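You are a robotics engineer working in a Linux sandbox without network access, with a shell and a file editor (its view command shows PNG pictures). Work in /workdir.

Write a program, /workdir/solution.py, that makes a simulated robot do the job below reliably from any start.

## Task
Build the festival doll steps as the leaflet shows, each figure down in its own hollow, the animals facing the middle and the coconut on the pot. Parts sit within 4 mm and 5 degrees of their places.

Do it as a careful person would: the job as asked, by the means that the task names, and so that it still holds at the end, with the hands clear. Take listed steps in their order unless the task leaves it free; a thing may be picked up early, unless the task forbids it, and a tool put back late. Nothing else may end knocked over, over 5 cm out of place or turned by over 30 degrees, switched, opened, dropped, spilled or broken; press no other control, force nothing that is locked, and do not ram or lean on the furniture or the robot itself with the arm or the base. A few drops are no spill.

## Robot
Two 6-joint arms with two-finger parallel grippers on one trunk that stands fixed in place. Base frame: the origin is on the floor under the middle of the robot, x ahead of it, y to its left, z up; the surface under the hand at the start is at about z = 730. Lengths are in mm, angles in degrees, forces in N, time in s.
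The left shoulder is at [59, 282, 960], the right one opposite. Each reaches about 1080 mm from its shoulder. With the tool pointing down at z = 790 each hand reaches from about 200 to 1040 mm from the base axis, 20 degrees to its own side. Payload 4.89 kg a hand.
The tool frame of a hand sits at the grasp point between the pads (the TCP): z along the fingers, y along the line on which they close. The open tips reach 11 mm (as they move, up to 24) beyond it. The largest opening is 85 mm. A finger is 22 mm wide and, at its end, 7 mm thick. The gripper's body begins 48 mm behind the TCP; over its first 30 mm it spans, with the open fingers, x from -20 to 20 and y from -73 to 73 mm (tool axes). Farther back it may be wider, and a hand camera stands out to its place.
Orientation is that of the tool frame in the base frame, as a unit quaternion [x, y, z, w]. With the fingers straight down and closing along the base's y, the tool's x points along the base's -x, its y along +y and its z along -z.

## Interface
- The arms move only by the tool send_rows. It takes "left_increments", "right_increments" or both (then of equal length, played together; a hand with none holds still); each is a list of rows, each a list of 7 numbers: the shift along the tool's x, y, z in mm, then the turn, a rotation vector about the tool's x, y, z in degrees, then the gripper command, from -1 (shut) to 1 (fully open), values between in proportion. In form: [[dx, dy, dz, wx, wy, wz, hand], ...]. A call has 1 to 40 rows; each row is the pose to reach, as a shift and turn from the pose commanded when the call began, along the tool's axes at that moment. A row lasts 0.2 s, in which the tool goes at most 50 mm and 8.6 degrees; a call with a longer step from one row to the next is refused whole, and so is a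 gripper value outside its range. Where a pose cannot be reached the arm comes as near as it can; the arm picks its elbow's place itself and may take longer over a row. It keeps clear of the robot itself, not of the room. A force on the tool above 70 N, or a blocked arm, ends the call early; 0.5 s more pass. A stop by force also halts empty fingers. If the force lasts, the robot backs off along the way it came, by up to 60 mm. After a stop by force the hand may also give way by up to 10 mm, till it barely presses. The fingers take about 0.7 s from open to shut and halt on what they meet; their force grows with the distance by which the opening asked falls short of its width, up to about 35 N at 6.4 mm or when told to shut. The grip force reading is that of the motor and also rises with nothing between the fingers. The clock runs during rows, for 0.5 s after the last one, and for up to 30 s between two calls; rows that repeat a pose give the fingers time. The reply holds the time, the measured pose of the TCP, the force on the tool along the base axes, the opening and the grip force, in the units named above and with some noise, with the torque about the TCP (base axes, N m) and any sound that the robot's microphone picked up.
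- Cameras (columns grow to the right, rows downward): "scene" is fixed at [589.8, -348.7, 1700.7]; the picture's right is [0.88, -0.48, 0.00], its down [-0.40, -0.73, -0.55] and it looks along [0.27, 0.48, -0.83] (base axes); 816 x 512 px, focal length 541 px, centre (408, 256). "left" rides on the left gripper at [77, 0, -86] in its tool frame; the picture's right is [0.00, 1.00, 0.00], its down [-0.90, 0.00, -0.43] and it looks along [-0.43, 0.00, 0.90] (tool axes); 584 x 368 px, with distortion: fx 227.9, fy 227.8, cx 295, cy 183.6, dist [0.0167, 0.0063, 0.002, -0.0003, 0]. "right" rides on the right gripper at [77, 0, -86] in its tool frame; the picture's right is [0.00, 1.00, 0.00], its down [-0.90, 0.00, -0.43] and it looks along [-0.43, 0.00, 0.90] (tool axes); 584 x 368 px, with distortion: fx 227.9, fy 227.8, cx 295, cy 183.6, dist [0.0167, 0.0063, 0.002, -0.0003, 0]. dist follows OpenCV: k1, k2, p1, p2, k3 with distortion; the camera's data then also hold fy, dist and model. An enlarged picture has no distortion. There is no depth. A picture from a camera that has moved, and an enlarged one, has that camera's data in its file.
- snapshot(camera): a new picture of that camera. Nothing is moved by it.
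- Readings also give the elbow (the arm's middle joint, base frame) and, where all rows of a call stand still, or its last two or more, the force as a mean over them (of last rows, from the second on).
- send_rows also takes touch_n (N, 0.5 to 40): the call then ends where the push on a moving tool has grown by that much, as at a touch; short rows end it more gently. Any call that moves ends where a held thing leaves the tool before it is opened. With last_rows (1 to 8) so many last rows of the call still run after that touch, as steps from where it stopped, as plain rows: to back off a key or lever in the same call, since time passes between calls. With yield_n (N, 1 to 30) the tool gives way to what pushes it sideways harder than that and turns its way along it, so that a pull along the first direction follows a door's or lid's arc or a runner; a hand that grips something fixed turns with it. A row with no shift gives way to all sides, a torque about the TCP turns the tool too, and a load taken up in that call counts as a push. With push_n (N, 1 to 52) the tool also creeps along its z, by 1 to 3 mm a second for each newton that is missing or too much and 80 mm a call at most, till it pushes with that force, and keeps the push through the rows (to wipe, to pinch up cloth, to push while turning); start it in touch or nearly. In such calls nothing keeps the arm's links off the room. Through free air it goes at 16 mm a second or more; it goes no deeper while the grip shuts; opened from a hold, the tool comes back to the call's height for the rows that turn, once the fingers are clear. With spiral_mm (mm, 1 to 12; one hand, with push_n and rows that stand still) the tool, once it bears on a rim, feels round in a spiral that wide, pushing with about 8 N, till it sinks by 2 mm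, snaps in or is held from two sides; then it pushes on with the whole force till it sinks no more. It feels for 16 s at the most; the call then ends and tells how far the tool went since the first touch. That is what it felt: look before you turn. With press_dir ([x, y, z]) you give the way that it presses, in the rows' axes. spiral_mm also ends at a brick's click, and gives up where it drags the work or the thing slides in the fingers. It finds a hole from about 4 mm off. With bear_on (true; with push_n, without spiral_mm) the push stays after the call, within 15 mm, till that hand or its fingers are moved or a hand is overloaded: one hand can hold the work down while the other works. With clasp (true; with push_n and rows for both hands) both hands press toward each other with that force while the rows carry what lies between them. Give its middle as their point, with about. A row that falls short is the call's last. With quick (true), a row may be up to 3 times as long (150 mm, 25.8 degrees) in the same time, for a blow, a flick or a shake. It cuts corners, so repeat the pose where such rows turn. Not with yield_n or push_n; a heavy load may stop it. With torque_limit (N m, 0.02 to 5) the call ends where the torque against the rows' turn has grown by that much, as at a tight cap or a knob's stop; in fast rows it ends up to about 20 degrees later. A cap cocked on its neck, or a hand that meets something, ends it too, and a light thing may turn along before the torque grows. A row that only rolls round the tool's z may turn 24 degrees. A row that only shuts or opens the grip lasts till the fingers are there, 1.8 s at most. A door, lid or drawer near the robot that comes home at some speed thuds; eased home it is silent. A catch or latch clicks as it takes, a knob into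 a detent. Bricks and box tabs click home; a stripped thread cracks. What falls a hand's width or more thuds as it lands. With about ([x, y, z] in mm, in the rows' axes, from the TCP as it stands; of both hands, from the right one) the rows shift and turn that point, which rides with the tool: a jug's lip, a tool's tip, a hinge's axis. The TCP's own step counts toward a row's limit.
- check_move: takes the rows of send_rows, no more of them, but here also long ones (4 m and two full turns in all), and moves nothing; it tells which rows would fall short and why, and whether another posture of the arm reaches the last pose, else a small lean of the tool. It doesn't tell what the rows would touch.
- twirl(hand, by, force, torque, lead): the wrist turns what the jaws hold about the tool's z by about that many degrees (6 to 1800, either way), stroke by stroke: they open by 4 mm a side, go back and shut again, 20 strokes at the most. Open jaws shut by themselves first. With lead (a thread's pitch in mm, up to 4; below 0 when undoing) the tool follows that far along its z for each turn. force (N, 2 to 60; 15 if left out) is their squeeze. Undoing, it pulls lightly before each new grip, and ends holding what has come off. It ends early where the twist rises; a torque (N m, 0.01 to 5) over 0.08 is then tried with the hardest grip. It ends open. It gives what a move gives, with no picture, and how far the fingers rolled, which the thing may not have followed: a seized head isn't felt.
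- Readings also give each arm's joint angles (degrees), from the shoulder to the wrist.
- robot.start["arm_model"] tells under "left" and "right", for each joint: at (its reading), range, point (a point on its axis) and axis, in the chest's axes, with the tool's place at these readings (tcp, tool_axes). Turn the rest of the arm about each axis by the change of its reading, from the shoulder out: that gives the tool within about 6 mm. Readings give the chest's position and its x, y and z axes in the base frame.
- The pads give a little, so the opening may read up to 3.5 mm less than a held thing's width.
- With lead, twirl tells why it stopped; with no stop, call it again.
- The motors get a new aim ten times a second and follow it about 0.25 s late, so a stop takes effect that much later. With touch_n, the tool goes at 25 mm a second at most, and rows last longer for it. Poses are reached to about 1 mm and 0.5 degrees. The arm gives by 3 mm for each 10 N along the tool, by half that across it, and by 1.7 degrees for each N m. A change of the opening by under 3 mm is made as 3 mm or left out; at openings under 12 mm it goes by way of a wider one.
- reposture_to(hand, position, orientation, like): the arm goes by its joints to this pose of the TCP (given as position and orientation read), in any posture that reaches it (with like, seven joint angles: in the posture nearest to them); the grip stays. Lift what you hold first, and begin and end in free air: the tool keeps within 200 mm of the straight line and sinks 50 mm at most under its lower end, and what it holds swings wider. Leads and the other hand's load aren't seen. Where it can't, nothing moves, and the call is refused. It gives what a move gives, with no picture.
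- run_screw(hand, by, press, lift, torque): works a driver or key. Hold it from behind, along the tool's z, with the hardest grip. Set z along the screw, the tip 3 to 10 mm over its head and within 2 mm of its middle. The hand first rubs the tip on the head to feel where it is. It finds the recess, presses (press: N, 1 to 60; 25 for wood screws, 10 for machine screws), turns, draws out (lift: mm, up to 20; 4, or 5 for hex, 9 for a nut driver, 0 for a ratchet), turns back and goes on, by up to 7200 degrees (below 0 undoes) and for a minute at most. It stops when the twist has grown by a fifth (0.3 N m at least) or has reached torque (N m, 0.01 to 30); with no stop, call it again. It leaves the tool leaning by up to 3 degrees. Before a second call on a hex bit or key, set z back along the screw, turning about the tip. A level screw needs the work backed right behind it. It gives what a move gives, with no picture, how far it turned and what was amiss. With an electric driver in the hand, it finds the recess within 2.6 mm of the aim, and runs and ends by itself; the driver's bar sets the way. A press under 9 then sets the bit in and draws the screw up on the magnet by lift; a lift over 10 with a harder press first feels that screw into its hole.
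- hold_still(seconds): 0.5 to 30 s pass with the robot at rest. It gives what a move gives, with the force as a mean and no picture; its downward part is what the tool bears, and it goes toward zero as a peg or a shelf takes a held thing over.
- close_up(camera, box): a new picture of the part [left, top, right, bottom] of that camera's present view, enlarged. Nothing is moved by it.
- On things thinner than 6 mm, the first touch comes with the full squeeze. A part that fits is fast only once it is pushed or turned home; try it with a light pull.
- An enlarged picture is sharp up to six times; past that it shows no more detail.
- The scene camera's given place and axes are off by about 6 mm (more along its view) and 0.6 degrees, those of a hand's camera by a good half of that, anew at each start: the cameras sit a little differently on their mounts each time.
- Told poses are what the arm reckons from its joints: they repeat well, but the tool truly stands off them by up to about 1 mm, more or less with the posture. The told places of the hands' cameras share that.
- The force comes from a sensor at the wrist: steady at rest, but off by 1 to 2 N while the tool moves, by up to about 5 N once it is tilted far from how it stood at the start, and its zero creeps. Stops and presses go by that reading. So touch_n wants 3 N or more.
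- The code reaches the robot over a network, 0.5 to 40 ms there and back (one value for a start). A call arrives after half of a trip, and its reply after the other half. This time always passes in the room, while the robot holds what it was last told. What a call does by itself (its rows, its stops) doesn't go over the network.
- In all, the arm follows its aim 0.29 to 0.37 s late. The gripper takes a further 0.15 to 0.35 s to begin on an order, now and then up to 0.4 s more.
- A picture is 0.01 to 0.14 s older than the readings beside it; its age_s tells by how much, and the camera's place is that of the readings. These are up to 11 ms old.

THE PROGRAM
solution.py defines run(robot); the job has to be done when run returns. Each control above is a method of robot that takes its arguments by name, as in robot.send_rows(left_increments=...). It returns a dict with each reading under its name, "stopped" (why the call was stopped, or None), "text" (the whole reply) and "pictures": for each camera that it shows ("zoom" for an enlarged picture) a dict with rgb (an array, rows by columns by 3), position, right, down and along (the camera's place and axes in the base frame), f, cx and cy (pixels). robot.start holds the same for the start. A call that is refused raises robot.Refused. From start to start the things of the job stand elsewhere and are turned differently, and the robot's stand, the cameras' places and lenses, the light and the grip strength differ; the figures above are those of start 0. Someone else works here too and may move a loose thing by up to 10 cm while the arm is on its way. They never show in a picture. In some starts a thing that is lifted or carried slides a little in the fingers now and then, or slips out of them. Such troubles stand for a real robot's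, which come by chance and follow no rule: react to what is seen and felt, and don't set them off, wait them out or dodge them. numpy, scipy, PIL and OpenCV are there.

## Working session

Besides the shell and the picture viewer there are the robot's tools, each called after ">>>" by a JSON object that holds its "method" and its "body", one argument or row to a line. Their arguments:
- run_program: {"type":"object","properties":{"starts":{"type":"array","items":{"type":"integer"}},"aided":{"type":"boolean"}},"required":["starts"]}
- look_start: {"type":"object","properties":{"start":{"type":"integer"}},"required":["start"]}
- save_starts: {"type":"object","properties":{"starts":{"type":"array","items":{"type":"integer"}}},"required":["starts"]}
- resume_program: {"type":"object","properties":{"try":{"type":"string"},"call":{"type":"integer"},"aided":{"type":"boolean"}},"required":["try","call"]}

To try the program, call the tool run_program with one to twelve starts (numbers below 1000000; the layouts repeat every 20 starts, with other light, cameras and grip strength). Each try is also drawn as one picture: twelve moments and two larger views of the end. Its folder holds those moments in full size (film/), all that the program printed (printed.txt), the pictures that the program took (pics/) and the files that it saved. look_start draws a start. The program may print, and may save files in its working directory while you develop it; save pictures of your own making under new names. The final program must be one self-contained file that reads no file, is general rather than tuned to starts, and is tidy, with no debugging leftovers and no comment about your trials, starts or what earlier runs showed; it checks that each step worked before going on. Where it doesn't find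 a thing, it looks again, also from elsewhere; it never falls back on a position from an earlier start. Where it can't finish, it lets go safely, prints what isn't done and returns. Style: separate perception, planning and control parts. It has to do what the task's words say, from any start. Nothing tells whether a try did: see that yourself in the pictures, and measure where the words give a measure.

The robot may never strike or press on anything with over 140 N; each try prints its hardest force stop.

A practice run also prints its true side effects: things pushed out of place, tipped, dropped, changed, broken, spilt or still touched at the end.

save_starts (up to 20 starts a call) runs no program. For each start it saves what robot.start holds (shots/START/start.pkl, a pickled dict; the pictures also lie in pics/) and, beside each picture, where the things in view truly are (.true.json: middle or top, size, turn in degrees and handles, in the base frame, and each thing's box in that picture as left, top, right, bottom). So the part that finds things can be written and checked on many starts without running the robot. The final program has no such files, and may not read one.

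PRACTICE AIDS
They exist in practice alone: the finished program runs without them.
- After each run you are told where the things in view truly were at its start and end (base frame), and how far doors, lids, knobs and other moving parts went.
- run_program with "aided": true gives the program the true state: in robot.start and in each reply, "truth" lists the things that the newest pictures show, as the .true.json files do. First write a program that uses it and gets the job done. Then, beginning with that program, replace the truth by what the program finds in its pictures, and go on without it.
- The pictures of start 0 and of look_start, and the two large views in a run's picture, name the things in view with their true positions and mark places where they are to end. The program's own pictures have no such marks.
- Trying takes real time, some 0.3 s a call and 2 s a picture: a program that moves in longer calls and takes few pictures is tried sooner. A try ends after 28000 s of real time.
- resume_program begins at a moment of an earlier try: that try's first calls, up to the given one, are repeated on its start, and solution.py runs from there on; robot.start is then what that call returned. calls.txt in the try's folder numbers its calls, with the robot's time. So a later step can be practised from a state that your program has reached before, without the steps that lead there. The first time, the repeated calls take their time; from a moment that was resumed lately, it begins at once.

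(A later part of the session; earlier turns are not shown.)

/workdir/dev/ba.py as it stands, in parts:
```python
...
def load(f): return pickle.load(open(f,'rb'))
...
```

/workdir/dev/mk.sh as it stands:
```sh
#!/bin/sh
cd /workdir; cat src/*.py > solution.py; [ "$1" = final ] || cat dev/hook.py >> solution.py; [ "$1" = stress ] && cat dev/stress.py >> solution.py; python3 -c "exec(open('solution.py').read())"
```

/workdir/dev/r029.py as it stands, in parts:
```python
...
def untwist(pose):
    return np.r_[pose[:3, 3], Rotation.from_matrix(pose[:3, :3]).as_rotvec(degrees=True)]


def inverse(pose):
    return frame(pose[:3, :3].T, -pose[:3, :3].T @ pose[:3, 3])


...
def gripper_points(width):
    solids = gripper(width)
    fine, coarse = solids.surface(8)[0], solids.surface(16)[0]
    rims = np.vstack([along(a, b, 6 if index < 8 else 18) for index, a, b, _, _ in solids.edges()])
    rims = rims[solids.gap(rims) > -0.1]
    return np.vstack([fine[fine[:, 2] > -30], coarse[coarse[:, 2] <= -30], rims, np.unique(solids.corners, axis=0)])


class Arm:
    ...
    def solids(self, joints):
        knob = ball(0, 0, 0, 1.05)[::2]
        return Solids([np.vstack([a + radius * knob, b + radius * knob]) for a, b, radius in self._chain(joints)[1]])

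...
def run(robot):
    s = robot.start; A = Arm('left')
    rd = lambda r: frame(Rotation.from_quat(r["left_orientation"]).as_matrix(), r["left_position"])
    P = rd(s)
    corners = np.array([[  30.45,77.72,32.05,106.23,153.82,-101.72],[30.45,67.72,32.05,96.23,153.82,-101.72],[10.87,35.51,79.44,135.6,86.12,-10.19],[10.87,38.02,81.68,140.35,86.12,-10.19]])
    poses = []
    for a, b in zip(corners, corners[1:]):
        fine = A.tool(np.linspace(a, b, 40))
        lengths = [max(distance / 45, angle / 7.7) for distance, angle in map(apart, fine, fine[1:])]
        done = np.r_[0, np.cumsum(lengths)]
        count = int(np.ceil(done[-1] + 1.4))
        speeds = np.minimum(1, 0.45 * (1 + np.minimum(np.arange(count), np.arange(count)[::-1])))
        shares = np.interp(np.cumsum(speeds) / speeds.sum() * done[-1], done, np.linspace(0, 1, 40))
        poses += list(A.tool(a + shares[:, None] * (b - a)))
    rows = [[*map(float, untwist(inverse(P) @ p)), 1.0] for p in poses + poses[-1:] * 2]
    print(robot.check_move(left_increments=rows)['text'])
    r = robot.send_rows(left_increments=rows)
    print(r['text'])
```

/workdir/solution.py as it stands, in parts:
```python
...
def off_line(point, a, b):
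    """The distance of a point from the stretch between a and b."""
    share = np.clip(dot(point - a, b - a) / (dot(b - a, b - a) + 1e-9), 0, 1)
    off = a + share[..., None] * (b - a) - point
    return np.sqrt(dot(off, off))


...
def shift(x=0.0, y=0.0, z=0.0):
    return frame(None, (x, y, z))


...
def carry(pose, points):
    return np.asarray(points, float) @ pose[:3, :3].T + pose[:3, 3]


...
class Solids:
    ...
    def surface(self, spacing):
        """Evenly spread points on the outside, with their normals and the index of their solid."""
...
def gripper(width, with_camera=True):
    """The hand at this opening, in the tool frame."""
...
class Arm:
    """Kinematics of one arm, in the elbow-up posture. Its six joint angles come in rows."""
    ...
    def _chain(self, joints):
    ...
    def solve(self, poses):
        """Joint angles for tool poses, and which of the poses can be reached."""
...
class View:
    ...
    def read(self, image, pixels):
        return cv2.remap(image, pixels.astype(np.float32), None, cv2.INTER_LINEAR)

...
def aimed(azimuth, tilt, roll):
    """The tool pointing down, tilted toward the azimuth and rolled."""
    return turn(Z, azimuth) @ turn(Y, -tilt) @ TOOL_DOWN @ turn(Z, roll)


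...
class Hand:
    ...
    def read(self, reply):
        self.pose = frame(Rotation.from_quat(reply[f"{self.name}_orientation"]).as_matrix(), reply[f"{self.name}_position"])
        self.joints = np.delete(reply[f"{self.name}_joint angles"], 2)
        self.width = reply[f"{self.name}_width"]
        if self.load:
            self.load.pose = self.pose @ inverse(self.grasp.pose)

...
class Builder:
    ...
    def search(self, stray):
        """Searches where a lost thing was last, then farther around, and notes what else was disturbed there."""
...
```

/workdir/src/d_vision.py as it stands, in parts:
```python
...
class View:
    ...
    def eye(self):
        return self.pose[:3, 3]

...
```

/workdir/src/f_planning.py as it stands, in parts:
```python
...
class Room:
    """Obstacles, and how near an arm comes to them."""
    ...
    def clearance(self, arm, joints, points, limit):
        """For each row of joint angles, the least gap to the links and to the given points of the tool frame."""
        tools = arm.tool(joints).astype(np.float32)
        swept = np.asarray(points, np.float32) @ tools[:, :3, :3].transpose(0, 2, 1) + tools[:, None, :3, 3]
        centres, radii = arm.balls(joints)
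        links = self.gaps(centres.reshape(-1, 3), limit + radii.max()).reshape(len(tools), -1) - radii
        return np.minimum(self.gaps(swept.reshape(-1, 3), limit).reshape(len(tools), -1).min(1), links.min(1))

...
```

```bash
cd /workdir; python3 - <<'EOF'
s=open('dev/r029.py').read()
i=s.index("    rows = [[*map")
s=s[:i]+'''    aim = P
    def go(ps, g=1.0):
        nonlocal aim
        r = robot.send_rows(left_increments=[[*map(float, untwist(inverse(aim) @ p)), g] for p in ps]); aim = ps[-1]
        print(len(ps), r['time'], r['left_position'], aim[:3, 3].round(), r['left_joint angles'], r['stopped'], [l[-16:] for l in r['text'].split('\\n') if 'allow' in l])
        return not r['stopped']
    if go(poses[:5]):
        for p in poses[5:]:
            if not go([p]): break
'''
open('solution.py','w').write(s)
EOF
```

```text
(no output)
```

>>> {"method": "resume_program", "body": {
  "try": "026_start85",
  "call": 407
}}

```text
start 85: the program ran to its end; ended at 839 s after 1 calls; force stops 1, the hardest at 581 N; side effects: go side is still touched; picture: runs/030_start85/film.png
truly, at the start (base frame, mm): grooved stand base middle [794.0, 228.0, 739.0], turned -88.0 degrees; stepped side middle [909.0, 540.0, 805.0], turned -94.0 degrees; stepped side middle [947.0, 537.0, 805.0], turned -94.0 degrees; patterned apron middle [870.0, 543.0, 752.0], turned -94.0 degrees; painted arch middle [950.0, -71.0, 795.0], turned -87.0 degrees; stand tread middle [672.0, 557.0, 743.0], turned -94.0 degrees; stand tread middle [746.0, 552.0, 743.0], turned -94.0 degrees; stand tread middle [820.0, 546.0, 743.0], turned -94.0 degrees; toy parrot middle [858.0, -76.0, 764.0], turned 3.0 degrees; toy pot middle [688.0, -144.0, 756.0],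 turned -87.0 degrees; toy parrot middle [762.0, 40.0, 764.0], turned 3.0 degrees; toy elephant middle [774.0, -200.0, 761.0], turned -177.0 degrees; toy tower middle [857.0, -16.0, 767.0], turned -87.0 degrees; toy elephant middle [677.0, 35.0, 761.0], turned -177.0 degrees; toy cow middle [772.0, -80.0, 765.0], turned 3.0 degrees; toy drum middle [682.0, -25.0, 761.0], turned -87.0 degrees
truly, at the end (base frame, mm): grooved stand base middle [798.0, 239.0, 739.0], turned -84.0 degrees; stepped side middle [811.0, 342.0, 802.0], turned 6.0 degrees; stepped side middle [834.0, 147.0, 802.0], turned 6.0 degrees; patterned apron middle [746.0, 234.0, 763.0], turned -83.0 degrees; painted arch middle [897.0, 255.0, 890.0], turned -83.0 degrees; stand tread middle [760.0, 237.0, 784.0], turned -83.0 degrees; stand tread middle [811.0, 245.0, 824.0], turned -83.0 degrees; stand tread middle [863.0, 253.0, 864.0], turned -83.0 degrees; toy parrot middle [855.0, 318.0, 896.0], turned -95.0 degrees; toy pot middle [862.0, 256.0, 887.0], turned -21.0 degrees; toy parrot middle [869.0, 204.0, 896.0], turned 83.0 degrees; toy elephant middle [804.0, 301.0, 849.0], turned -84.0 degrees; toy tower middle [812.0, 247.0, 853.0], turned -78.0 degrees; toy elephant middle [820.0, 186.0, 850.0], turned 90.0 degrees; toy cow middle [796.0, -50.0, 763.0], turned -13.0 degrees; toy drum middle [886.0, 87.0, 752.0], turned 132.0 degrees
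5 839.4 [908.4, 116.8, 794.0] [855.  49. 942.] [26.2, 92.1, 0.0, 14.2, 101.8, 171.3, -81.4] stopped in row 4 (left hand): the force on the tool passed its limit at 581 N (the readings are from after the stop); the commanded pose is now the measured one [': [90.0, -120.0]']
```

```bash
cd /workdir; cp solution.py dev/r030.py; cp dev/final_025.py solution.py
```

```text
(no output)
```

```bash
cd /workdir; python3 - <<'EOF'
s=open('dev/r030.py').read()
i=s.index("    if go(poses[:5])")
s=s[:i]+'''    up = lambda *zs: [shift(0, 0, z) @ P for z in zs]
    tests = [(up(0, 0), 1.0), (up(17), 1.0), (up(50), 1.0), (up(87), 1.0), (up(120), 1.0), (up(110, 100, 90, 80), 1.0), (up(97, 130, 167), 1.0), (up(130, 97, 80), 1.0),
             (up(*range(70, -1, -10)), 1.0), (up(17, 50, 87, 120, 137), 1.0), (up(*range(130, -1, -10)), 1.0), (poses[:5], 1.0)]
    for ps, g in tests:
        if not go(ps, g): break
'''
open('solution.py','w').write(s)
EOF
```

```text
(no output)
```

>>> {"method": "resume_program", "body": {
  "try": "026_start85",
  "call": 407
}}

```text
start 85: the program ran to its end; ended at 840 s after 1 calls; force stops 1, the hardest at 573 N; side effects: go right is still touched; go elephant is still touched; go tower does not stay where it was left; go parrot does not stay where it was left; pressed on hall table with the arm or base; picture: runs/031_start85/film.png
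truly, at the start (base frame, mm): grooved stand base middle [794.0, 228.0, 739.0], turned -88.0 degrees; stepped side middle [909.0, 540.0, 805.0], turned -94.0 degrees; stepped side middle [947.0, 537.0, 805.0], turned -94.0 degrees; patterned apron middle [870.0, 543.0, 752.0], turned -94.0 degrees; painted arch middle [950.0, -71.0, 795.0], turned -87.0 degrees; stand tread middle [672.0, 557.0, 743.0], turned -94.0 degrees; stand tread middle [746.0, 552.0, 743.0], turned -94.0 degrees; stand tread middle [820.0, 546.0, 743.0], turned -94.0 degrees; toy parrot middle [858.0, -76.0, 764.0], turned 3.0 degrees; toy pot middle [688.0, -144.0, 756.0], turned -87.0 degrees; toy parrot middle [762.0, 40.0, 764.0], turned 3.0 degrees; toy elephant middle [774.0, -200.0, 761.0], turned -177.0 degrees; toy tower middle [857.0, -16.0, 767.0], turned -87.0 degrees; toy elephant middle [677.0, 35.0, 761.0], turned -177.0 degrees; toy cow middle [772.0, -80.0, 765.0], turned 3.0 degrees; toy drum middle [682.0, -25.0, 761.0], turned -87.0 degrees
truly, at the end (base frame, mm): grooved stand base middle [796.0, 250.0, 739.0], turned -80.0 degrees; stepped side middle [803.0, 351.0, 802.0], turned 10.0 degrees; stepped side middle [837.0, 158.0, 802.0], turned 10.0 degrees; patterned apron middle [744.0, 242.0, 763.0], turned -80.0 degrees; painted arch middle [893.0, 267.0, 889.0], turned -80.0 degrees; stand tread middle [758.0, 244.0, 784.0], turned -80.0 degrees; stand tread middle [809.0, 253.0, 823.0], turned -80.0 degrees; stand tread middle [860.0, 262.0, 863.0], turned -80.0 degrees; toy parrot middle [852.0, 313.0, 887.0], turned -71.0 degrees; toy pot middle [861.0, 260.0, 882.0], turned 0.0 degrees; toy parrot middle [870.0, 202.0, 889.0], turned 92.0 degrees;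 toy elephant middle [800.0, 309.0, 847.0], turned -81.0 degrees; toy tower middle [810.0, 254.0, 853.0], turned -73.0 degrees; toy elephant middle [573.0, 113.0, 644.0], turned 89.0 degrees; toy drum middle [964.0, 154.0, 746.0], turned 129.0 degrees; toy lamp middle [763.0, -2.0, 750.0], turned -44.0 degrees
2 839.4 [894.2, 90.4, 767.0] [859.  47. 805.] [27.7, 89.5, 0.0, 24.5, 126.3, 164.2, -96.2] stopped in row 1 (left hand): the force on the tool passed its limit at 573 N (the readings are from after the stop); the commanded pose is now the measured one [': [10.0, -150.0]']
```

```bash
cd /workdir; cp solution.py dev/r031.py; cp dev/final_025.py solution.py
```

```text
(no output)
```

```bash
cd /workdir; cmp solution.py dev/final_025.py && echo "safe build in place"; cat > dev/t81.py <<'EOF'
import os; os.environ['UPTO']='h'
exec(open('dev/dl.py').read())
import re
A=Arm('left')
def own(q,w,cam=False):
    T,rods=A._chain(q); G=gripper(w,cam); P=np.vstack([G.surface(8)[0],G.corners]); P=P[P[:,2]>-130]
    P=carry(T[0],P)
    return [round(float(off_line(P,a[0],b[0]).min()-r),1) for a,b,r in rods[:3]]
for roll in (-140,-130,-122,-112,-102,-90,-60,-30,0,28,38,48,58): print(roll,own([30.4,77.7,32.2,106.4,153.8,roll],45),own([30.4,77.7,32.2,106.4,153.8,roll],85),own([30.4,77.7,32.2,106.4,153.8,roll],85,True))
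print('worst over roll: rows bend, cols pitch')
ps=(-50,-20,10,40,70,100,130,160,190,220,250)
print('    ',ps)
for bend in (20,40,60,90,110,120,130,135,140,145,150,155,160):
    print(bend,[min(min(own([30,60,60,p,bend,r],85)[1:]) for r in range(0,180,15)) for p in ps])
rows=[]
for f in sorted(glob.glob('runs/02[3456]_start*/log.txt')):
    for l in open(f):
        m=re.search(r'(travel|reach|shove) .*?(left|right).*?\((-?\d+) (-?\d+) (\d+) t(\d+) a(-?\d+)\)',l)
        if m:
            x,y,z,t,a=map(float,m.groups()[2:]); q=Arm(m.group(2)).solve(shift(x,y,z)@aimed(a,t,0))[0][0]; rows.append((q[4],q[3],f[5:16],l.strip()[:110]))
b=np.array([r[0] for r in rows]); p=np.array([r[1] for r in rows])
print(len(b),'bend',np.histogram(b,[0,30,40,50,120,130,135,140,145,150,155,180])); print('pitch',np.histogram(p,[-60,0,30,60,160,190,220,260]))
for r in sorted(rows,reverse=True)[:45]: print('%.0f %.0f'%r[:2],*r[2:])
EOF
python3 dev/t81.py
```

```text
safe build in place
-140 [410.7, 16.9, 10.9] [406.5, 13.1, 6.1] [406.5, 13.1, 6.1]
-130 [406.9, 17.2, 12.5] [402.1, 12.9, 7.3] [402.1, 12.9, 7.3]
-122 [405.5, 20.0, 13.9] [400.3, 14.6, 8.8] [400.3, 14.6, 8.8]
-112 [405.7, 18.2, 11.8] [400.2, 13.8, 6.5] [400.2, 13.8, 6.5]
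-102 [408.2, 16.6, 11.2] [402.6, 12.5, 6.5] [402.6, 12.5, 6.5]
-90 [405.6, 19.8, 16.2] [400.1, 16.9, 13.1] [400.1, 16.9, 13.1]
-60 [412.3, 29.2, 28.0] [408.4, 28.8, 27.3] [391.0, 0.7, -3.3]
-30 [417.2, 29.4, 28.3] [416.6, 29.3, 28.6] [366.4, -23.8, -26.4]
0 [416.6, 29.3, 27.0] [416.8, 30.1, 28.8] [364.8, -1.7, -2.8]
28 [416.1, 21.6, 14.8] [414.6, 19.2, 11.5] [381.1, 19.2, 11.5]
38 [411.7, 17.4, 11.2] [407.7, 13.7, 6.5] [392.4, 13.7, 6.5]
48 [407.5, 16.9, 11.8] [402.8, 12.6, 6.6] [402.8, 12.6, 6.6]
58 [405.5, 20.2, 15.4] [400.3, 15.1, 9.3] [400.3, 15.1, 9.3]
worst over roll: rows bend, cols pitch
     (-50, -20, 10, 40, 70, 100, 130, 160, 190, 220, 250)
20 [83.9, 83.9, 83.9, 83.9, 83.9, 83.9, 83.9, 83.9, 83.9, 83.9, 83.9]
40 [83.9, 83.9, 83.9, 83.9, 83.9, 83.9, 83.9, 83.9, 83.9, 83.9, 83.9]
60 [83.9, 83.9, 83.9, 83.9, 83.9, 83.9, 83.9, 83.9, 83.9, 83.9, 83.9]
90 [23.2, 7.8, 57.6, 83.9, 83.9, 83.9, 83.9, 83.9, 83.9, 83.9, 83.9]
110 [-32.2, -43.7, 21.8, 73.2, 74.8, 74.8, 74.8, 74.8, 74.8, 74.8, 74.8]
120 [-42.7, -43.4, 9.2, 57.0, 65.1, 65.1, 65.1, 65.1, 65.1, 65.1, 65.1]
130 [-44.7, -44.8, 0.5, 42.3, 51.9, 51.9, 51.9, 51.9, 51.9, 51.9, 46.4]
135 [-44.9, -44.6, -2.6, 35.4, 41.2, 41.2, 41.2, 41.2, 41.2, 41.2, 36.8]
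140 [-44.4, -44.2, -4.1, 28.9, 31.1, 31.1, 31.1, 31.1, 31.1, 31.1, 27.1]
145 [-44.5, -43.8, -6.4, 22.0, 22.0, 22.0, 22.0, 22.0, 22.0, 22.0, 17.3]
150 [-44.6, -42.9, -7.3, 12.9, 12.9, 12.9, 12.9, 12.9, 12.9, 12.9, 7.4]
155 [-44.5, -44.1, -7.3, 4.0, 4.0, 4.0, 4.0, 4.0, 4.0, 4.0, -2.4]
160 [-44.5, -37.6, -6.7, -2.7, -2.7, -2.7, -2.7, -2.7, -2.7, -2.7, -12.1]
3855 bend (array([   0,   19,   63, 3702,   48,   13,    4,    1,    4,    1,    0]), array([  0,  30,  40,  50, 120, 130, 135, 140, 145, 150, 155, 180]))
pitch (array([   0,    2,    3, 3730,   96,   17,    7]), array([-60,   0,  30,  60, 160, 190, 220, 260]))
154 115 026_start85 833.2 c404  travel left 3 (877 79 787 t64 a61) e34 err0.9
150 115 026_start85 994.8 c438  shove drum [934. 133. 750.] left (906 85 774 t60 a60) g9.0 pull [10. 18.  0.]
150 115 026_start85 1026.8 c439  shove drum [934. 133. 750.] left (906 85 774 t60 a60) g9.0 pull [10. 18.  0.]
148 125 026_start81 319.4 c173  travel left 5 (885 51 791 t59 a54) e35 err0.6
145 147 026_start82 1507.5 c748  travel left 3 (907 87 819 t60 a46) e44 err0.6
142 99 026_start81 975.8 c482  travel left 5 (879 56 783 t52 a65) e20 err0.7
135 118 026_start81 590.4 c301  travel left 4 (882 56 792 t46 a56) e36 err0.9
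135 120 026_start82 942.4 c464    travel left 3 (908 -5 833 t48 a44) e24 err0.5
135 120 026_start82 884.8 c442    travel left 3 (911 -4 832 t48 a44) e22 err0.5
135 119 026_start82 825.5 c420    travel left 3 (914 -3 832 t48 a44) e20 err0.4
135 136 026_start81 3027.5 c1228  travel right 8 (516 281 922 t48 a-12) e65 err0.4
135 143 026_start85 417.1 c203    travel left 3 (825 47 822 t48 a43) e63 err0.2
135 148 026_start85 490.8 c241    travel left 3 (773 44 831 t48 a41) e74 err0.7
135 131 026_start82 1689.1 c835    travel left 3 (900 47 825 t48 a45) e41 err0.4
135 128 026_start82 472.4 c250    travel left 3 (928 60 820 t48 a46) e32 err0.9
134 137 026_start81 3287.5 c1310  travel right 8 (516 281 922 t48 a-11) e65 err0.4
134 137 026_start81 3413.7 c1351  travel right 8 (516 281 923 t48 a-11) e66 err0.7
134 137 026_start81 3157.8 c1269  travel right 8 (516 281 923 t48 a-11) e65 err0.6
134 137 026_start81 2897.4 c1187  travel right 8 (516 281 923 t48 a-11) e65 err0.6
134 137 026_start81 2762.8 c1145  travel right 8 (516 281 923 t48 a-11) e65 err0.8
134 137 026_start81 2497.9 c1063  travel right 8 (516 281 923 t48 a-11) e65 err0.6
134 137 026_start81 2363.9 c1022  travel right 8 (516 281 923 t48 a-11) e66 err0.2
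134 137 026_start81 2629.4 c1104  travel right 8 (517 282 922 t48 a-11) e65 err0.7
130 146 026_start82 1856.5 c895   travel right 10 (724 214 850 t48 a-14) e51 err0.6
129 120 026_start82 798.6 c404  travel left 4 (932 88 779 t41 a52) e29 err0.6
128 121 026_start85 718.5 c351  travel left 4 (863 69 789 t39 a56) e46 err0.5
128 98 024_start70 918.0 c356   travel left 3 (772 146 850 t40 a85) e57 err0.8
128 112 026_start81 2224.5 c963  travel left 4 (921 58 800 t39 a53) e22 err0.9
128 130 023_start61 446.4 c193   travel left 3 (668 -230 804 t40 a24) e48 err0.8
128 166 026_start82 1662.9 c819  travel left 3 (926 90 780 t53 a28) e53 err1.7
127 124 023_start61 518.1 c220   travel left 2 (688 -219 806 t39 a28) e44 err2.9
127 132 023_start61 439.0 c192  reach left coconut (689 -220 777 t40 a24) w 26.6 g2.3
127 127 023_start61 498.9 c218  reach left coconut (710 -207 777 t39 a28) w 26.6 g2.3
126 152 026_start82 1809.5 c882    travel right 6 (672 243 892 t48 a-5) e59 err0.3
126 192 026_start85 799.8 c390   travel right 5 (777 168 881 t70 a1) e58 err1.4
126 126 026_start82 1340.5 c656   travel left 2 (891 -65 882 t43 a29) e29 err0.3
126 126 026_start82 1273.8 c614   travel left 2 (892 -65 882 t43 a29) e29 err0.4
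126 128 026_start82 1294.9 c628   travel left 2 (892 -65 882 t43 a28) e30 err0.3
126 127 026_start82 1388.6 c684   travel left 2 (892 -65 883 t43 a28) e30 err0.6
125 132 026_start82 2010.6 c956   travel left 4 (920 69 795 t40 a42) e40 err0.7
125 219 026_start81 804.8 c404   travel left 5 (788 202 836 t70 a21) e94 err0.5
125 130 023_start62 1096.4 c411   travel left 3 (904 227 950 t40 a50) e58 err0.5
125 134 026_start82 2002.9 c955  reach left basket (938 85 768 t40 a41) w 32 g2.3
125 126 026_start82 1253.0 c600   travel left 2 (921 -58 859 t43 a27) e20 err0.8
125 126 026_start82 1364.9 c670   travel left 2 (928 -41 860 t43 a28) e21 err1.1
```

```bash
cd /workdir; cat > dev/t82.py <<'EOF'
exec(open('dev/dl.py').read())
import re
A=Arm('left')
def own(q,w,cam=False):
    T,rods=A._chain(q); G=gripper(w,cam); P=np.vstack([G.surface(16)[0],G.corners]); P=P[P[:,2]>-130]
    P=carry(T[0],P)
    return min(round(float(off_line(P,a[0],b[0]).min()-r),1) for a,b,r in rods[1:3])
ps=(20,30,40,50,70,130,220,235,250)
print('with camera',ps)
for bend in (90,110,120,130,135,140): print(bend,[min(own([30,60,60,p,bend,r],85,True) for r in range(-180,180,15)) for p in ps])
for f in sorted(glob.glob('runs/02[3456]_start*/log.txt')):
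    for l in open(f):
        m=re.search(r'(travel|reach|shove) .*?(left|right).*?\((-?\d+) (-?\d+) (\d+) t(\d+) a(-?\d+)\)',l)
        if m:
            x,y,z,t,a=map(float,m.groups()[2:]); q=Arm(m.group(2)).solve(shift(x,y,z)@aimed(a,t,0))[0][0]
            if q[3]<62 or q[3]>215: print('%.0f %.0f'%(q[4],q[3]),f[5:16],l.strip()[:100])
res=[]
for f in sorted(glob.glob('runs/026_start*/ov/[0-9]*.pkl')):
    H=pickle.load(open(f,'rb'))['state']['hands']; l,r=H['left'],H['right']
    g1=Room([(Arm('right').solids(r[1]),np.eye(4))]).clearance(A,[l[1]],gripper_points(round(l[2])),60)[0]
    g2=Room([(A.solids(l[1]),np.eye(4))]).clearance(Arm('right'),[r[1]],gripper_points(round(r[2])),60)[0]
    res.append((min(g1,g2),f,l[4],r[4]))
print(len(res)); [print('%.0f'%r[0],*r[1:]) for r in sorted(res,key=lambda r:r[0])[:14]]
EOF
python3 dev/t82.py
```

```text
with camera (20, 30, 40, 50, 70, 130, 220, 235, 250)
90 [45.4, 58.6, 71.1, 77.6, 77.6, 77.6, 77.6, 77.6, 77.6]
110 [13.9, 26.2, 37.0, 45.8, 52.5, 52.5, 52.5, 52.5, 52.5]
120 [2.1, 12.5, 21.4, 28.3, 33.1, 33.1, 33.1, 33.1, 32.1]
130 [-9.1, 0.3, 6.6, 11.1, 13.7, 13.7, 13.7, 13.7, 11.4]
135 [-14.6, -6.3, -0.4, 2.6, 4.0, 4.0, 4.0, 4.0, 1.2]
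140 [-19.5, -12.5, -7.4, -6.2, -6.2, -6.2, -6.2, -6.2, -8.6]
67 252 023_start60 564.8 c230   travel right 3 (703 -11 947 t95 a38) e99 err0.4
47 230 024_start72 631.9 c207   travel right 2 (691 85 1040 t90 a60) e91 err0.4
35 9 024_start72 631.9 c208   reach left tread (686 137 1041 t90 a-120) w 31.6 g9.0
37 6 024_start72 637.0 c209    travel left 2 (704 168 1041 t90 a-120) e36 err0.6
44 45 026_start81 488.9 c252   travel right 3 (734 -7 959 t60 a133) e26 err0.4
38 247 026_start81 488.9 c253   reach left parrot (711 17 953 t94 a-59) w 14.8 g2.0
35 251 026_start81 493.8 c254    travel left 2 (691 48 950 t94 a-59) e97 err0.8
77 217 026_start81 505.7 c261   travel left 3 (705 416 802 t50 a-0) e124 err0.6
99 220 026_start81 652.7 c329   travel left 5 (834 210 878 t70 a1) e96 err0.4
125 219 026_start81 804.8 c404   travel left 5 (788 202 836 t70 a21) e94 err0.5
65 55 026_start81 1544.4 c728    travel right 2 (788 -82 948 t36 a142) e14 err0.6
36 49 026_start82 751.8 c382   travel right 3 (773 -91 891 t70 a120) e38 err0.8
57 245 026_start82 1594.6 c792   travel left 3 (699 14 943 t89 a-45) e102 err0.6
43 227 026_start82 1623.1 c804   travel left 2 (604 379 876 t63 a-25) e143 err0.3
1688
15 runs/026_start81/ov/325.pkl None 23
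19 runs/026_start81/ov/192.pkl None None
19 runs/026_start81/ov/193.pkl None None
20 runs/026_start85/ov/304.pkl 21 None
20 runs/026_start81/ov/336.pkl None 23
21 runs/026_start82/ov/431.pkl 21 None
22 runs/026_start82/ov/148.pkl None None
22 runs/026_start82/ov/149.pkl None None
23 runs/026_start81/ov/190.pkl None 23
23 runs/026_start81/ov/191.pkl None 23
23 runs/026_start81/ov/448.pkl 23 None
24 runs/026_start82/ov/458.pkl 21 None
24 runs/026_start81/ov/508.pkl 23 None
24 runs/026_start82/ov/384.pkl None None
```

```bash
cd /workdir; cat runs/026_start81/printed.txt | uniq -c | cut -c1-120; grep -n "PROVOKE\|shove\|TROUBLE\|====\|STOPPED\|close False" runs/026_start81/log.txt | cut -c1-170 | sed -n 14,100p
```

```text
      1 left parrot: the parrot was let go for a test
      1 right parrot: the parrot was let go for a test
      1 tower: the tower was let go for a test
      1 tower: the tower does not sit right
      1 drum: the drum was let go for a test
      1 right cow: the cow was let go for a test
      1 basket: the basket was let go for a test
      5 basket: the basket was not gripped
      1 basket: the base is not where it was
      1 basket: the base could not be found again
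      1 basket: the base is not where it was
      1 basket: the base could not be found again
      1 basket: the base is not where it was
      1 basket: the base could not be found again
      1 basket: the base is not where it was
      1 basket: the base could not be found again
      1 basket: the base is not where it was
      1 left lamp: the base could not be found again
      1 left lamp: the lamp was let go for a test
      1 left lamp: the lamp is not where it was
      1 left lamp: the base is not where it was
      1 left lamp: the base could not be found again
      1 left lamp: the base is not where it was
      1 left lamp: the base could not be found again
      1 left lamp: the base is not where it was
      1 left lamp: the base could not be found again
      1 left lamp: the base is not where it was
      1 left lamp: the base could not be found again
      1 left lamp: the base is not where it was
      1 left lamp: the base could not be found again
      1 left lamp: the base is not where it was
      1 left lamp: the base could not be found again
      1 left lamp: the base is not where it was
      1 left lamp: the base could not be found again
      1 left lamp: the base is not where it was
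      1 left lamp: the base could not be found again
      1 left lamp: the base is not where it was
      1 left lamp: the base could not be found again
      1 right elephant: the tread is not where it was
      6 middle tread: the tread cannot be taken as it seems to lie
      1 Not done: middle tread, right elephant, drum, left cow, right cow, basket, left lamp, right lamp
      1 sim 4396 cpu 1152 wall 10132 calls 1653 pics 713 MB 393
348: 431.7 c227  TROUBLE advance the parrot was let go for a test
419: 535.1 c277 ==== FILL coconut cpu68
443: 568.8 c293 ==== FILL tower cpu71
454: 584.1 c300  PROVOKE tower [888.  64. 780.]
457: 594.7 c304  TROUBLE advance the tower was let go for a test
499: 659.5 c334   TROUBLE put the tower does not sit right
519: 680.5 c346 ==== FILL left elephant cpu91
539: 703.9 c358 ==== FILL right elephant cpu92
559: 727.7 c370 ==== FILL drum cpu94
570: 744.7 c377  PROVOKE drum [874.  60. 801.]
573: 754.3 c381  TROUBLE advance the drum was let go for a test
615: 811.4 c409 ==== FILL left cow cpu111
635: 836.9 c421 ==== FILL right cow cpu114
645: 850.0 c427  PROVOKE cow [877.  71. 782.]
648: 859.5 c431  TROUBLE advance the cow was let go for a test
713: 952.7 c474 ==== FILL basket cpu141
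723: 963.5 c480  PROVOKE basket [884.  66. 773.]
727: 979.9 c485  TROUBLE advance the basket was let go for a test
759:1027.0 c509   close False w36.7/44.0 [2.3, -2.2, 0.5]
761:1029.6 c511   TROUBLE reach_for the basket was not gripped
794:1085.4 c537   close False w36.5/44.0 [3.0, -2.1, 0.0]
796:1088.0 c539   TROUBLE reach_for the basket was not gripped
829:1144.1 c565   close False w36.5/44.0 [2.1, -2.1, 2.7]
831:1147.1 c567   TROUBLE reach_for the basket was not gripped
857:1190.4 c588  shove basket [854.  85. 748.] right (860 72 785 t30 a90) g21.5 pull [-80. -75.   2.]
894:1269.0 c618   close False w36.5/44.0 [2.0, -1.1, 2.8]
896:1271.5 c620   TROUBLE reach_for the basket was not gripped
922:1316.0 c641  shove basket [855.  83. 747.] right (861 70 784 t30 a90) g21.5 pull [ -32. -105.    1.]
960:1399.4 c671   close False w36.5/44.0 [3.2, -2.1, 0.4]
962:1402.6 c673   TROUBLE reach_for the basket was not gripped
988:1447.0 c694  shove basket [855.  85. 748.] right (891 74 775 t45 a90) g8.2 pull [-136.  -32.    3.]
1051:1566.3 c740   TROUBLE put the base is not where it was
1109:1679.0 c778   TROUBLE search the base could not be found again
1120:1690.9 c783   TROUBLE put the base is not where it was
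1178:1801.4 c821   TROUBLE search the base could not be found again
1189:1813.8 c826   TROUBLE put the base is not where it was
1247:1926.9 c864   TROUBLE search the base could not be found again
1257:1937.0 c868   TROUBLE put the base is not where it was
1315:2048.3 c906   TROUBLE search the base could not be found again
1326:2060.9 c911   TROUBLE put the base is not where it was
1327:2060.9 c911 ==== FILL left lamp cpu419
1385:2179.5 c949   TROUBLE search the base could not be found again
1404:2217.2 c962  PROVOKE lamp [929.  68. 781.]
1407:2228.8 c966  TROUBLE advance the lamp was let go for a test
1435:2269.8 c985   TROUBLE reach_for the lamp is not where it was
1481:2336.3 c1016  TROUBLE put the base is not where it was
1535:2458.3 c1051  TROUBLE search the base could not be found again
1546:2470.9 c1057  TROUBLE put the base is not where it was
1600:2590.2 c1092  TROUBLE search the base could not be found again
1611:2602.0 c1098  TROUBLE put the base is not where it was
1665:2722.1 c1133  TROUBLE search the base could not be found again
1676:2734.7 c1139  TROUBLE put the base is not where it was
1730:2856.8 c1174  TROUBLE search the base could not be found again
1741:2869.0 c1180  TROUBLE put the base is not where it was
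1795:2989.5 c1216  TROUBLE search the base could not be found again
1805:2999.8 c1221  TROUBLE put the base is not where it was
1859:3119.0 c1257  TROUBLE search the base could not be found again
1870:3130.8 c1263  TROUBLE put the base is not where it was
1924:3248.9 c1298  TROUBLE search the base could not be found again
1935:3260.9 c1304  TROUBLE put the base is not where it was
1989:3376.0 c1339  TROUBLE search the base could not be found again
1999:3386.3 c1344  TROUBLE put the base is not where it was
2063:3524.2 c1388  TROUBLE search the base could not be found again
2064:3524.2 c1388==== FILL right elephant cpu813
2103:3568.5 c1412  TROUBLE put the tread is not where it was
2104:3568.5 c1412==== FILL middle tread cpu819
2154:3657.2 c1441 shove tread [863. 221. 825.] left (823 91 847 t30 a30) g4.5 pull [ 5. 19.  0.]
2178:3718.3 c1459 shove tread [862. 226. 825.] right (816 104 846 t45 a-0) g5.2 pull [ 5. 19.  0.]
2202:3795.2 c1480 shove tread [862. 226. 825.] left (859 367 852 t45 a-90) g8.2 pull [  1. -35.  -1.]
2225:3858.9 c1498 shove tread [862. 226. 825.] left (827 352 851 t15 a-90) g3.8 pull [ 10. -34.  -1.]
2248:3924.2 c1516 shove tread [866. 221. 825.] left (821 248 853 t30 a30) g7.5 pull [ 15. -14.  -0.]
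2271:3987.7 c1534 TROUBLE advance the tread cannot be taken as it seems to lie
2290:4041.5 c1548 TROUBLE advance the tread cannot be taken as it seems to lie
2309:4096.2 c1562 TROUBLE advance the tread cannot be taken as it seems to lie
2328:4153.0 c1576 shove tread [866. 221. 825.] left (821 248 853 t30 a30) g7.5 pull [ 15. -14.  -0.]
2351:4216.1 c1594 TROUBLE advance the tread cannot be taken as it seems to lie
2370:4266.0 c1608 TROUBLE advance the tread cannot be taken as it seems to lie
2389:4319.1 c1622 TROUBLE advance the tread cannot be taken as it seems to lie
```

```bash
cd /workdir; sed -n 140,380p src/e_world.py
```

```text
            points = carry(pose, np.vstack([shape.face_points, shape.edge_points]))
            np.maximum.at(heights, cells(points), points[:, 2])
        heights = cv2.morphologyEx(heights, cv2.MORPH_CLOSE, np.ones((3, 3)))
        return lambda points: heights[cells(points)]

    def fits(self, place, thing, leniency=1.0):
        distance, angle = apart(self.nearest_seat(place, thing.pose), thing.pose)
        return distance < (4 if thing.kind.is_figure else 3) * leniency and (angle if thing.kind.fold else lean(thing.pose)) < 4 * leniency

    def is_taken(self, thing):
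        """Whether a thing would lie inside a known one."""
        shape = thing.kind.shape
        points = carry(thing.pose, (shape.face_points - 2 * shape.face_normals)[::5])
        for other in self.things:
            if np.linalg.norm(other.middle - thing.middle) < other.kind.shape.radius + shape.radius:
                inside = other.kind.shape.gap(carry(inverse(other.pose), points)) < -1
                if inside.mean() > (0.35 if other.kind in (BASE, TREAD, POT) and other.kind is not thing.kind else 0.15):
                    return True
        return False


class Perception:
    """Takes pictures and finds the things in them."""

    def __init__(self, robot, hands, world):
        self.robot, self.hands, self.world = robot, hands, world
        self.corrections = {name: np.eye(4) for name in robot.start["pictures"]}
        self.gains = {name: np.ones(3) for name in robot.start["pictures"]}
        self.whole = {name: View(name, picture, np.eye(4), np.ones(3), []) for name, picture in robot.start["pictures"].items()}

    def look(self, camera, points=None):
        """A new picture, enlarged about the points."""
        whole = self.whole[camera]
        low, high = np.zeros(2), whole.size
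        if points is not None:
            told = self.hands[camera].pose @ CAMERA_ON_TOOL if camera in self.hands else whole.told
            pixels = np.clip(whole.project(points, told @ self.corrections[camera]), 0, whole.size)
            size = np.minimum(np.maximum(np.ptp(pixels, axis=0) + 8, whole.size / 5), whole.size)
            low = np.clip((pixels.min(0) + pixels.max(0) - size) / 2, 0, whole.size - size)
            high = low + size
        picture = self.robot.close_up(camera=camera, box=[float(v) for v in (*low, *high)])["pictures"]["zoom"]
        robot_parts = [(gripper(round(hand.width) + 1, name != camera), hand.pose) for name, hand in self.hands.items()]
        robot_parts += [(hand.arm.solids(hand.joints), np.eye(4)) for name, hand in self.hands.items() if name != camera]
        return View(camera, picture, self.corrections[camera], self.gains[camera], robot_parts)

    def look_over(self, camera, area, tiles):
        """Enlarged pictures of an area, so many along each of its sides."""
        middle, first, second = area
        centres = (2 * np.arange(tiles) + 1) / tiles - 1
        first, second, reach = np.array(first), np.array(second), 1 / tiles + 25 / np.linalg.norm(first)
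        return [self.look(camera, middle + box(a - reach, a + reach, b - reach, b + reach, -1, 1) @ np.array([first, second, 25 * Z]) + 20 * Z)
                for a in centres for b in centres]

    def match(self, thing, views, pose=None):
        """How well the pictures bear out a thing (0 to 1), or None if it hardly shows."""
        shape, pose, others = thing.kind.shape, thing.pose if pose is None else pose, self.world.parts([thing])
        edges, length = edge_support(shape, pose, views, others)
        colours = colour_support(shape, pose, views, others)
        return None if length < 2 * shape.radius else edges * (1 if thing.kind in KEPT_ON else colours)

    def is_borne_out(self, thing, views):
        return (score := self.match(thing, views)) is None or score > GOOD_MATCH

    def calibrate(self, camera, views):
        """Finds how a hand's camera sits on its mount and tints its pictures, from several views of the base."""
        base = Guess([self.world.base.part], self.world.base.pose, (10, 10, 1, 0.15, 0.15, 3))
        step = fit([base], views, reaches=(12, 9, 6, 4, 2, 1, 0.8), loose_cameras={camera: (4, 4, 10, 0.5, 0.5, 0.5)})[camera]
        if edge_support(BASE.shape, base.pose, views)[0] < 0.65:
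            return False
        self.corrections[camera] = self.corrections[camera] @ twist(step)
        self.world.base.pose = base.pose
        top = carry(base.pose, grid(BASE_HEIGHT * Z, 60 * X, 80 * Y, 10))
        tint = np.median(np.vstack([view.read(view.smooth, view.project(top)[None])[0] for view in views]), axis=0)
        self.gains[camera] = self.gains[camera] * BASE_TINT * tint[1] / tint
        return True

    def seeds(self, kind, views, area, fallen):
        """Many poses in which such a thing may lie in an area, mostly where its colours show."""
        shape, relief, rng = kind.shape, self.world.relief(), np.random.default_rng(len(views))
        places = grid(*area, 4)
        places[:, 2] = relief(places) if fallen else area[0][2]
        evidence = colour_evidence(shape, views, places + min(shape.middle[2], 15 if fallen else np.inf) * Z) + 1e-3
        likelihood = (evidence / evidence.max()) ** (6 if kind.is_figure else 2)
        count = (8000 if kind.is_figure else 40000) * (6 if fallen else 1)
        places = places[rng.choice(len(places), count, p=likelihood / likelihood.sum())]
        rotations = Rotation.from_rotvec(rng.uniform(-kind.swivel, kind.swivel, (count, 1)) * Z, degrees=True)
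        if fallen:
            tipping = rng.normal(size=(count, 3)) * rng.choice((0.01, 0.01, 0.1, 0.25, 1.0), (count, 1))
            rests = np.array(kind.rests)[rng.integers(len(kind.rests), size=count), :3, :3]
            rotations = rotations * Rotation.from_rotvec(tipping) * Rotation.from_matrix(rests)
        poses = np.tile(np.eye(4, dtype=np.float32), (count, 1, 1))
        poses[:, :3, :3] = rotations.as_matrix()
        poses[:, :3, 3] = places - poses[:, :3, :3] @ shape.middle * (1, 1, 0)
        if fallen:
            probes = np.vstack([points[rng.choice(len(points), 24)] for points in (shape.corners, shape.face_points)]).astype(np.float32)
            for some in np.array_split(poses, count // 4000):
                points = probes @ some[:, :3, :3].transpose(0, 2, 1) + some[:, None, :3, 3]
                sunk = np.sort(relief(points) - points[..., 2], axis=1)
                some[:, 2, 3] += sunk[np.arange(len(some)), rng.choice((-1, -1, -3, -8), len(some))]
        return poses

    def candidates(self, kind, views, area, fallen):
        """Likely poses of such a thing in an area, fitted to the pictures."""
        shape, seeds = kind.shape, self.seeds(kind, views, area, fallen)
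        freedom, spread = ((1, 1, 1, 1, 1, 1), FALLEN_SPREAD) if fallen else ((1, 1, 0, 0, 0, 1), resting_spread(kind))
        poses = best_poses(kind, views, seeds, 4 if kind.is_figure else 7, freedom, 10 if fallen else kind.count + 3)
        flips = [shift(*shape.middle) @ turn(axis, 180) @ shift(*-shape.middle) for axis in (X, Y, Z) if fallen and not kind.is_figure]
        seats = [[self.world.seat(place)] for place in self.world.vacant(kind) if fallen]
        for rivals in [[pose] + [pose @ flip for flip in flips] for pose in poses[:1 if kind in KEPT_ON else None]] + seats:
            guesses = [Guess([(shape, pose)], shift(*carry(pose, shape.middle)), spread) for pose in rivals]
            for guess in guesses:
                fit([guess], views, self.world.parts())
            yield max((guess.pose for guess in guesses), key=lambda pose: len(rivals) == 1 or self.evidence(shape, pose, views))

    def evidence(self, shape, pose, views):
        """Grows with how much of the pictures a shape explains."""
        share, length = edge_support(shape, pose, views, self.world.parts())
        return share * np.sqrt(length) * colour_support(shape, pose, views, self.world.parts())

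    def discover(self, kinds, views, area, fallen=False):
        """Adds the missing things of these kinds that show in an area, the clearest first, and gives them."""
        world, known = self.world, len(self.world.things)
        for view in views:
            view.discount(world.parts())
        options = [Thing(kind, pose) for kind in world.missing(kinds) for pose in self.candidates(kind, views, area, fallen)]
        for bar in (1.7 * GOOD_MATCH, 1.3 * GOOD_MATCH, GOOD_MATCH):
            options = [thing for thing in options if world.missing([thing.kind]) and not world.is_taken(thing)]
            scores = {thing: (self.match(thing, views) or 0) * (1 if lean(thing.pose) < 10 else 0.85) for thing in options}
            for thing in sorted(options, key=scores.get, reverse=True):
                if scores[thing] > bar and world.missing([thing.kind]) and not world.is_taken(thing):
                    world.add(thing)
        return world.things[known:]

    def refit(self, thing, views, pivot, spread, ranges):
        """How well a thing matches, and where, when it is let shift along and turn about the pivot's axes within these ranges."""
        shape, rng = thing.kind.shape, np.random.default_rng(0)
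        steps = rng.uniform(-1, 1, (3000, 6)) * ranges * np.repeat((1, min(1, 45 / shape.radius)), 3)
        seeds = np.tile(np.eye(4), (len(steps), 1, 1))
        seeds[:, :3, 3], seeds[:, :3, :3] = steps[:, :3], Rotation.from_rotvec(steps[:, 3:], degrees=True).as_matrix()
        starts = best_poses(thing.kind, views, pivot @ seeds @ inverse(pivot) @ thing.pose, 2, np.sign(ranges), 3, pivot[:3, :3])
        options = []
        for start in (thing.pose, *starts):
            guess = Guess([thing.part], pivot, spread, untwist(inverse(pivot) @ start @ inverse(thing.pose) @ pivot))
            fit([guess], views, self.world.parts([thing]), (3, 2, 1.2, 0.8))
            options.append((self.match(thing, views, guess.pose) or 0, guess.pose))
        return max(options, key=lambda option: option[0] / (1 + sum(apart(option[1], thing.pose)) / 80))

    def refit_askew(self, thing, views):
        return self.refit(thing, views, shift(*thing.middle), FALLEN_SPREAD, (6, 6, 4, 12, 12, 12))

    def refit_lying(self, thing, views):
        if lean(thing.pose) > 4 or any(hand.load is thing for hand in self.hands.values()):
            return self.refit_askew(thing, views)
        return self.refit(thing, views, shift(*thing.middle), resting_spread(thing.kind), (12, 12, 0, 0, 0, 25 * (thing.kind.fold > 0)))

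    def locate(self, thing, views):
        """Corrects the pose of a thing that should be about where it was; tells whether it is there."""
        score, pose = self.refit_lying(thing, views)
        if score > GOOD_MATCH:
            thing.pose = pose
        return score > GOOD_MATCH

    def locate_held(self, hand, views):
        """Corrects the pose of the held thing, which may have slid between the pads; tells whether it shows there."""
        score, pose = self.refit(hand.load, views, hand.pads, held_spread(hand.load.kind), (14, 0, 14, 0, 25, 0))
        if score > GOOD_MATCH:
            hand.regard(pose)
        return score > GOOD_MATCH

    def locate_stand(self, views, area):
        """Finds the base anew, and takes what is built on it along."""
        world = self.world
        before = self.match(world.base, views) or 0
        with world.without(world.stand):
            found = self.discover([BASE], views, (np.r_[area[0][:2], TABLE_Z], *area[1:]))
        for motion in [base.pose @ inverse(world.base.pose) for base in found]:
            world.move_stand(motion)
            if (self.match(world.base, views) or 0) < before:
                world.move_stand(inverse(motion))

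    def in_view(self, views, middle, reach):
        """The parts about a point that might have been disturbed, and that should show in the pictures."""
        fast = [hand.load for hand in self.hands.values()] + [thing for thing in self.world.stand if not thing.kind.is_figure]
        return [thing for thing in self.world.all(*PARTS) if thing not in fast
                and np.linalg.norm(thing.middle - middle) < reach + thing.kind.shape.radius and self.exposure(thing, views) > 0.55]

    def gone(self, views, middle, reach):
        """The parts about a point of which the pictures show no trace."""
        return [thing for thing in self.in_view(views, middle, reach) if colour_support(*thing.part, views, self.world.parts([thing])) < 0.4
                and self.refit_lying(thing, views)[0] < 0.7 * GOOD_MATCH]

    def review(self, views, middle, reach):
        """Corrects the loose parts about a point that were pushed a little, and forgets what is no longer there."""
        for thing in self.in_view(views, middle, reach):
            if thing not in self.world.stand and not self.is_borne_out(thing, views) and not self.locate(thing, views):
                self.world.forget(thing)
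        for thing in self.gone(views, middle, reach):
            self.world.forget(thing)

    def exposure(self, thing, views):
        """The share of a thing that nothing hides, in the picture that shows most of it."""
        points = carry(thing.pose, thing.kind.shape.face_points[::4])
        return max(view.shows(points, self.world.parts([thing])).mean() for view in views)

    def fit_with_stand(self, place, thing, guesses, views, reaches):
        """Fits the stand about a place, along with the guesses for a thing. The first picture sets the frame."""
        world = self.world
        things = [other for other in world.stand if other is not thing
                  and (not other.kind.is_figure or place.bearer and other is place.bearer.thing)]
        stand = Guess([other.part for other in things], shift(*world.seat(place)[:3, 3]), (3, 3, 1.5, 0.3, 0.3, 1))
        loose = {view.camera: (1.5, 1.5, 1.5, 0.25, 0.25, 0.25) for view in views if view.camera != views[0].camera}
        fit(guesses + [stand], views, world.parts(things + [thing] * len(guesses)), reaches, loose)
        world.move_stand(stand.motion)

    def measure(self, hand, place, views):
        """Corrects the poses of the held thing and of the stand; tells whether the pictures bear out each."""
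        thing = hand.load
        if len(views) > 1:
            self.fit_with_stand(place, thing, [], views, (6, 4, 2.5, 1.5))
        self.locate_held(hand, views)
        held = Guess([thing.part], hand.pads, held_spread(thing.kind))
        self.fit_with_stand(place, thing, [held], views, (4, 2.5, 1.5, 0.8, 0.8))
        hand.regard(held.pose)
        bearer = self.world.bearer(place)
        borne = self.is_borne_out(bearer, views) or \
            bool(place.bearer) and self.locate_placed(place.bearer, views) and self.world.fits(place.bearer, bearer)
        return self.is_borne_out(thing, views), borne

    def locate_placed(self, place, views):
        """Measures a thing on its place against the stand, as seated unless it shows much better askew; tells whether it shows."""
        thing = place.thing
        if len(views) > 1:
            self.fit_with_stand(place, thing, [], views, (4, 2.5, 1.5))
        guess = Guess([thing.part], thing.pose, (2, 2, 0.8, 0.5, 0.5, 8 if thing.kind.is_figure else 2))
        self.fit_with_stand(place, thing, [guess], views, (3, 2, 1.5, 0.8, 0.8))
        if (score := self.match(thing, views, guess.pose)) is None:
            return True
        thing.pose = guess.pose
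        if score < 1.5 * GOOD_MATCH and (askew := self.refit_askew(thing, views))[0] > 1.55 * score:
            score, thing.pose = askew
        return score > 0.85 * GOOD_MATCH
```

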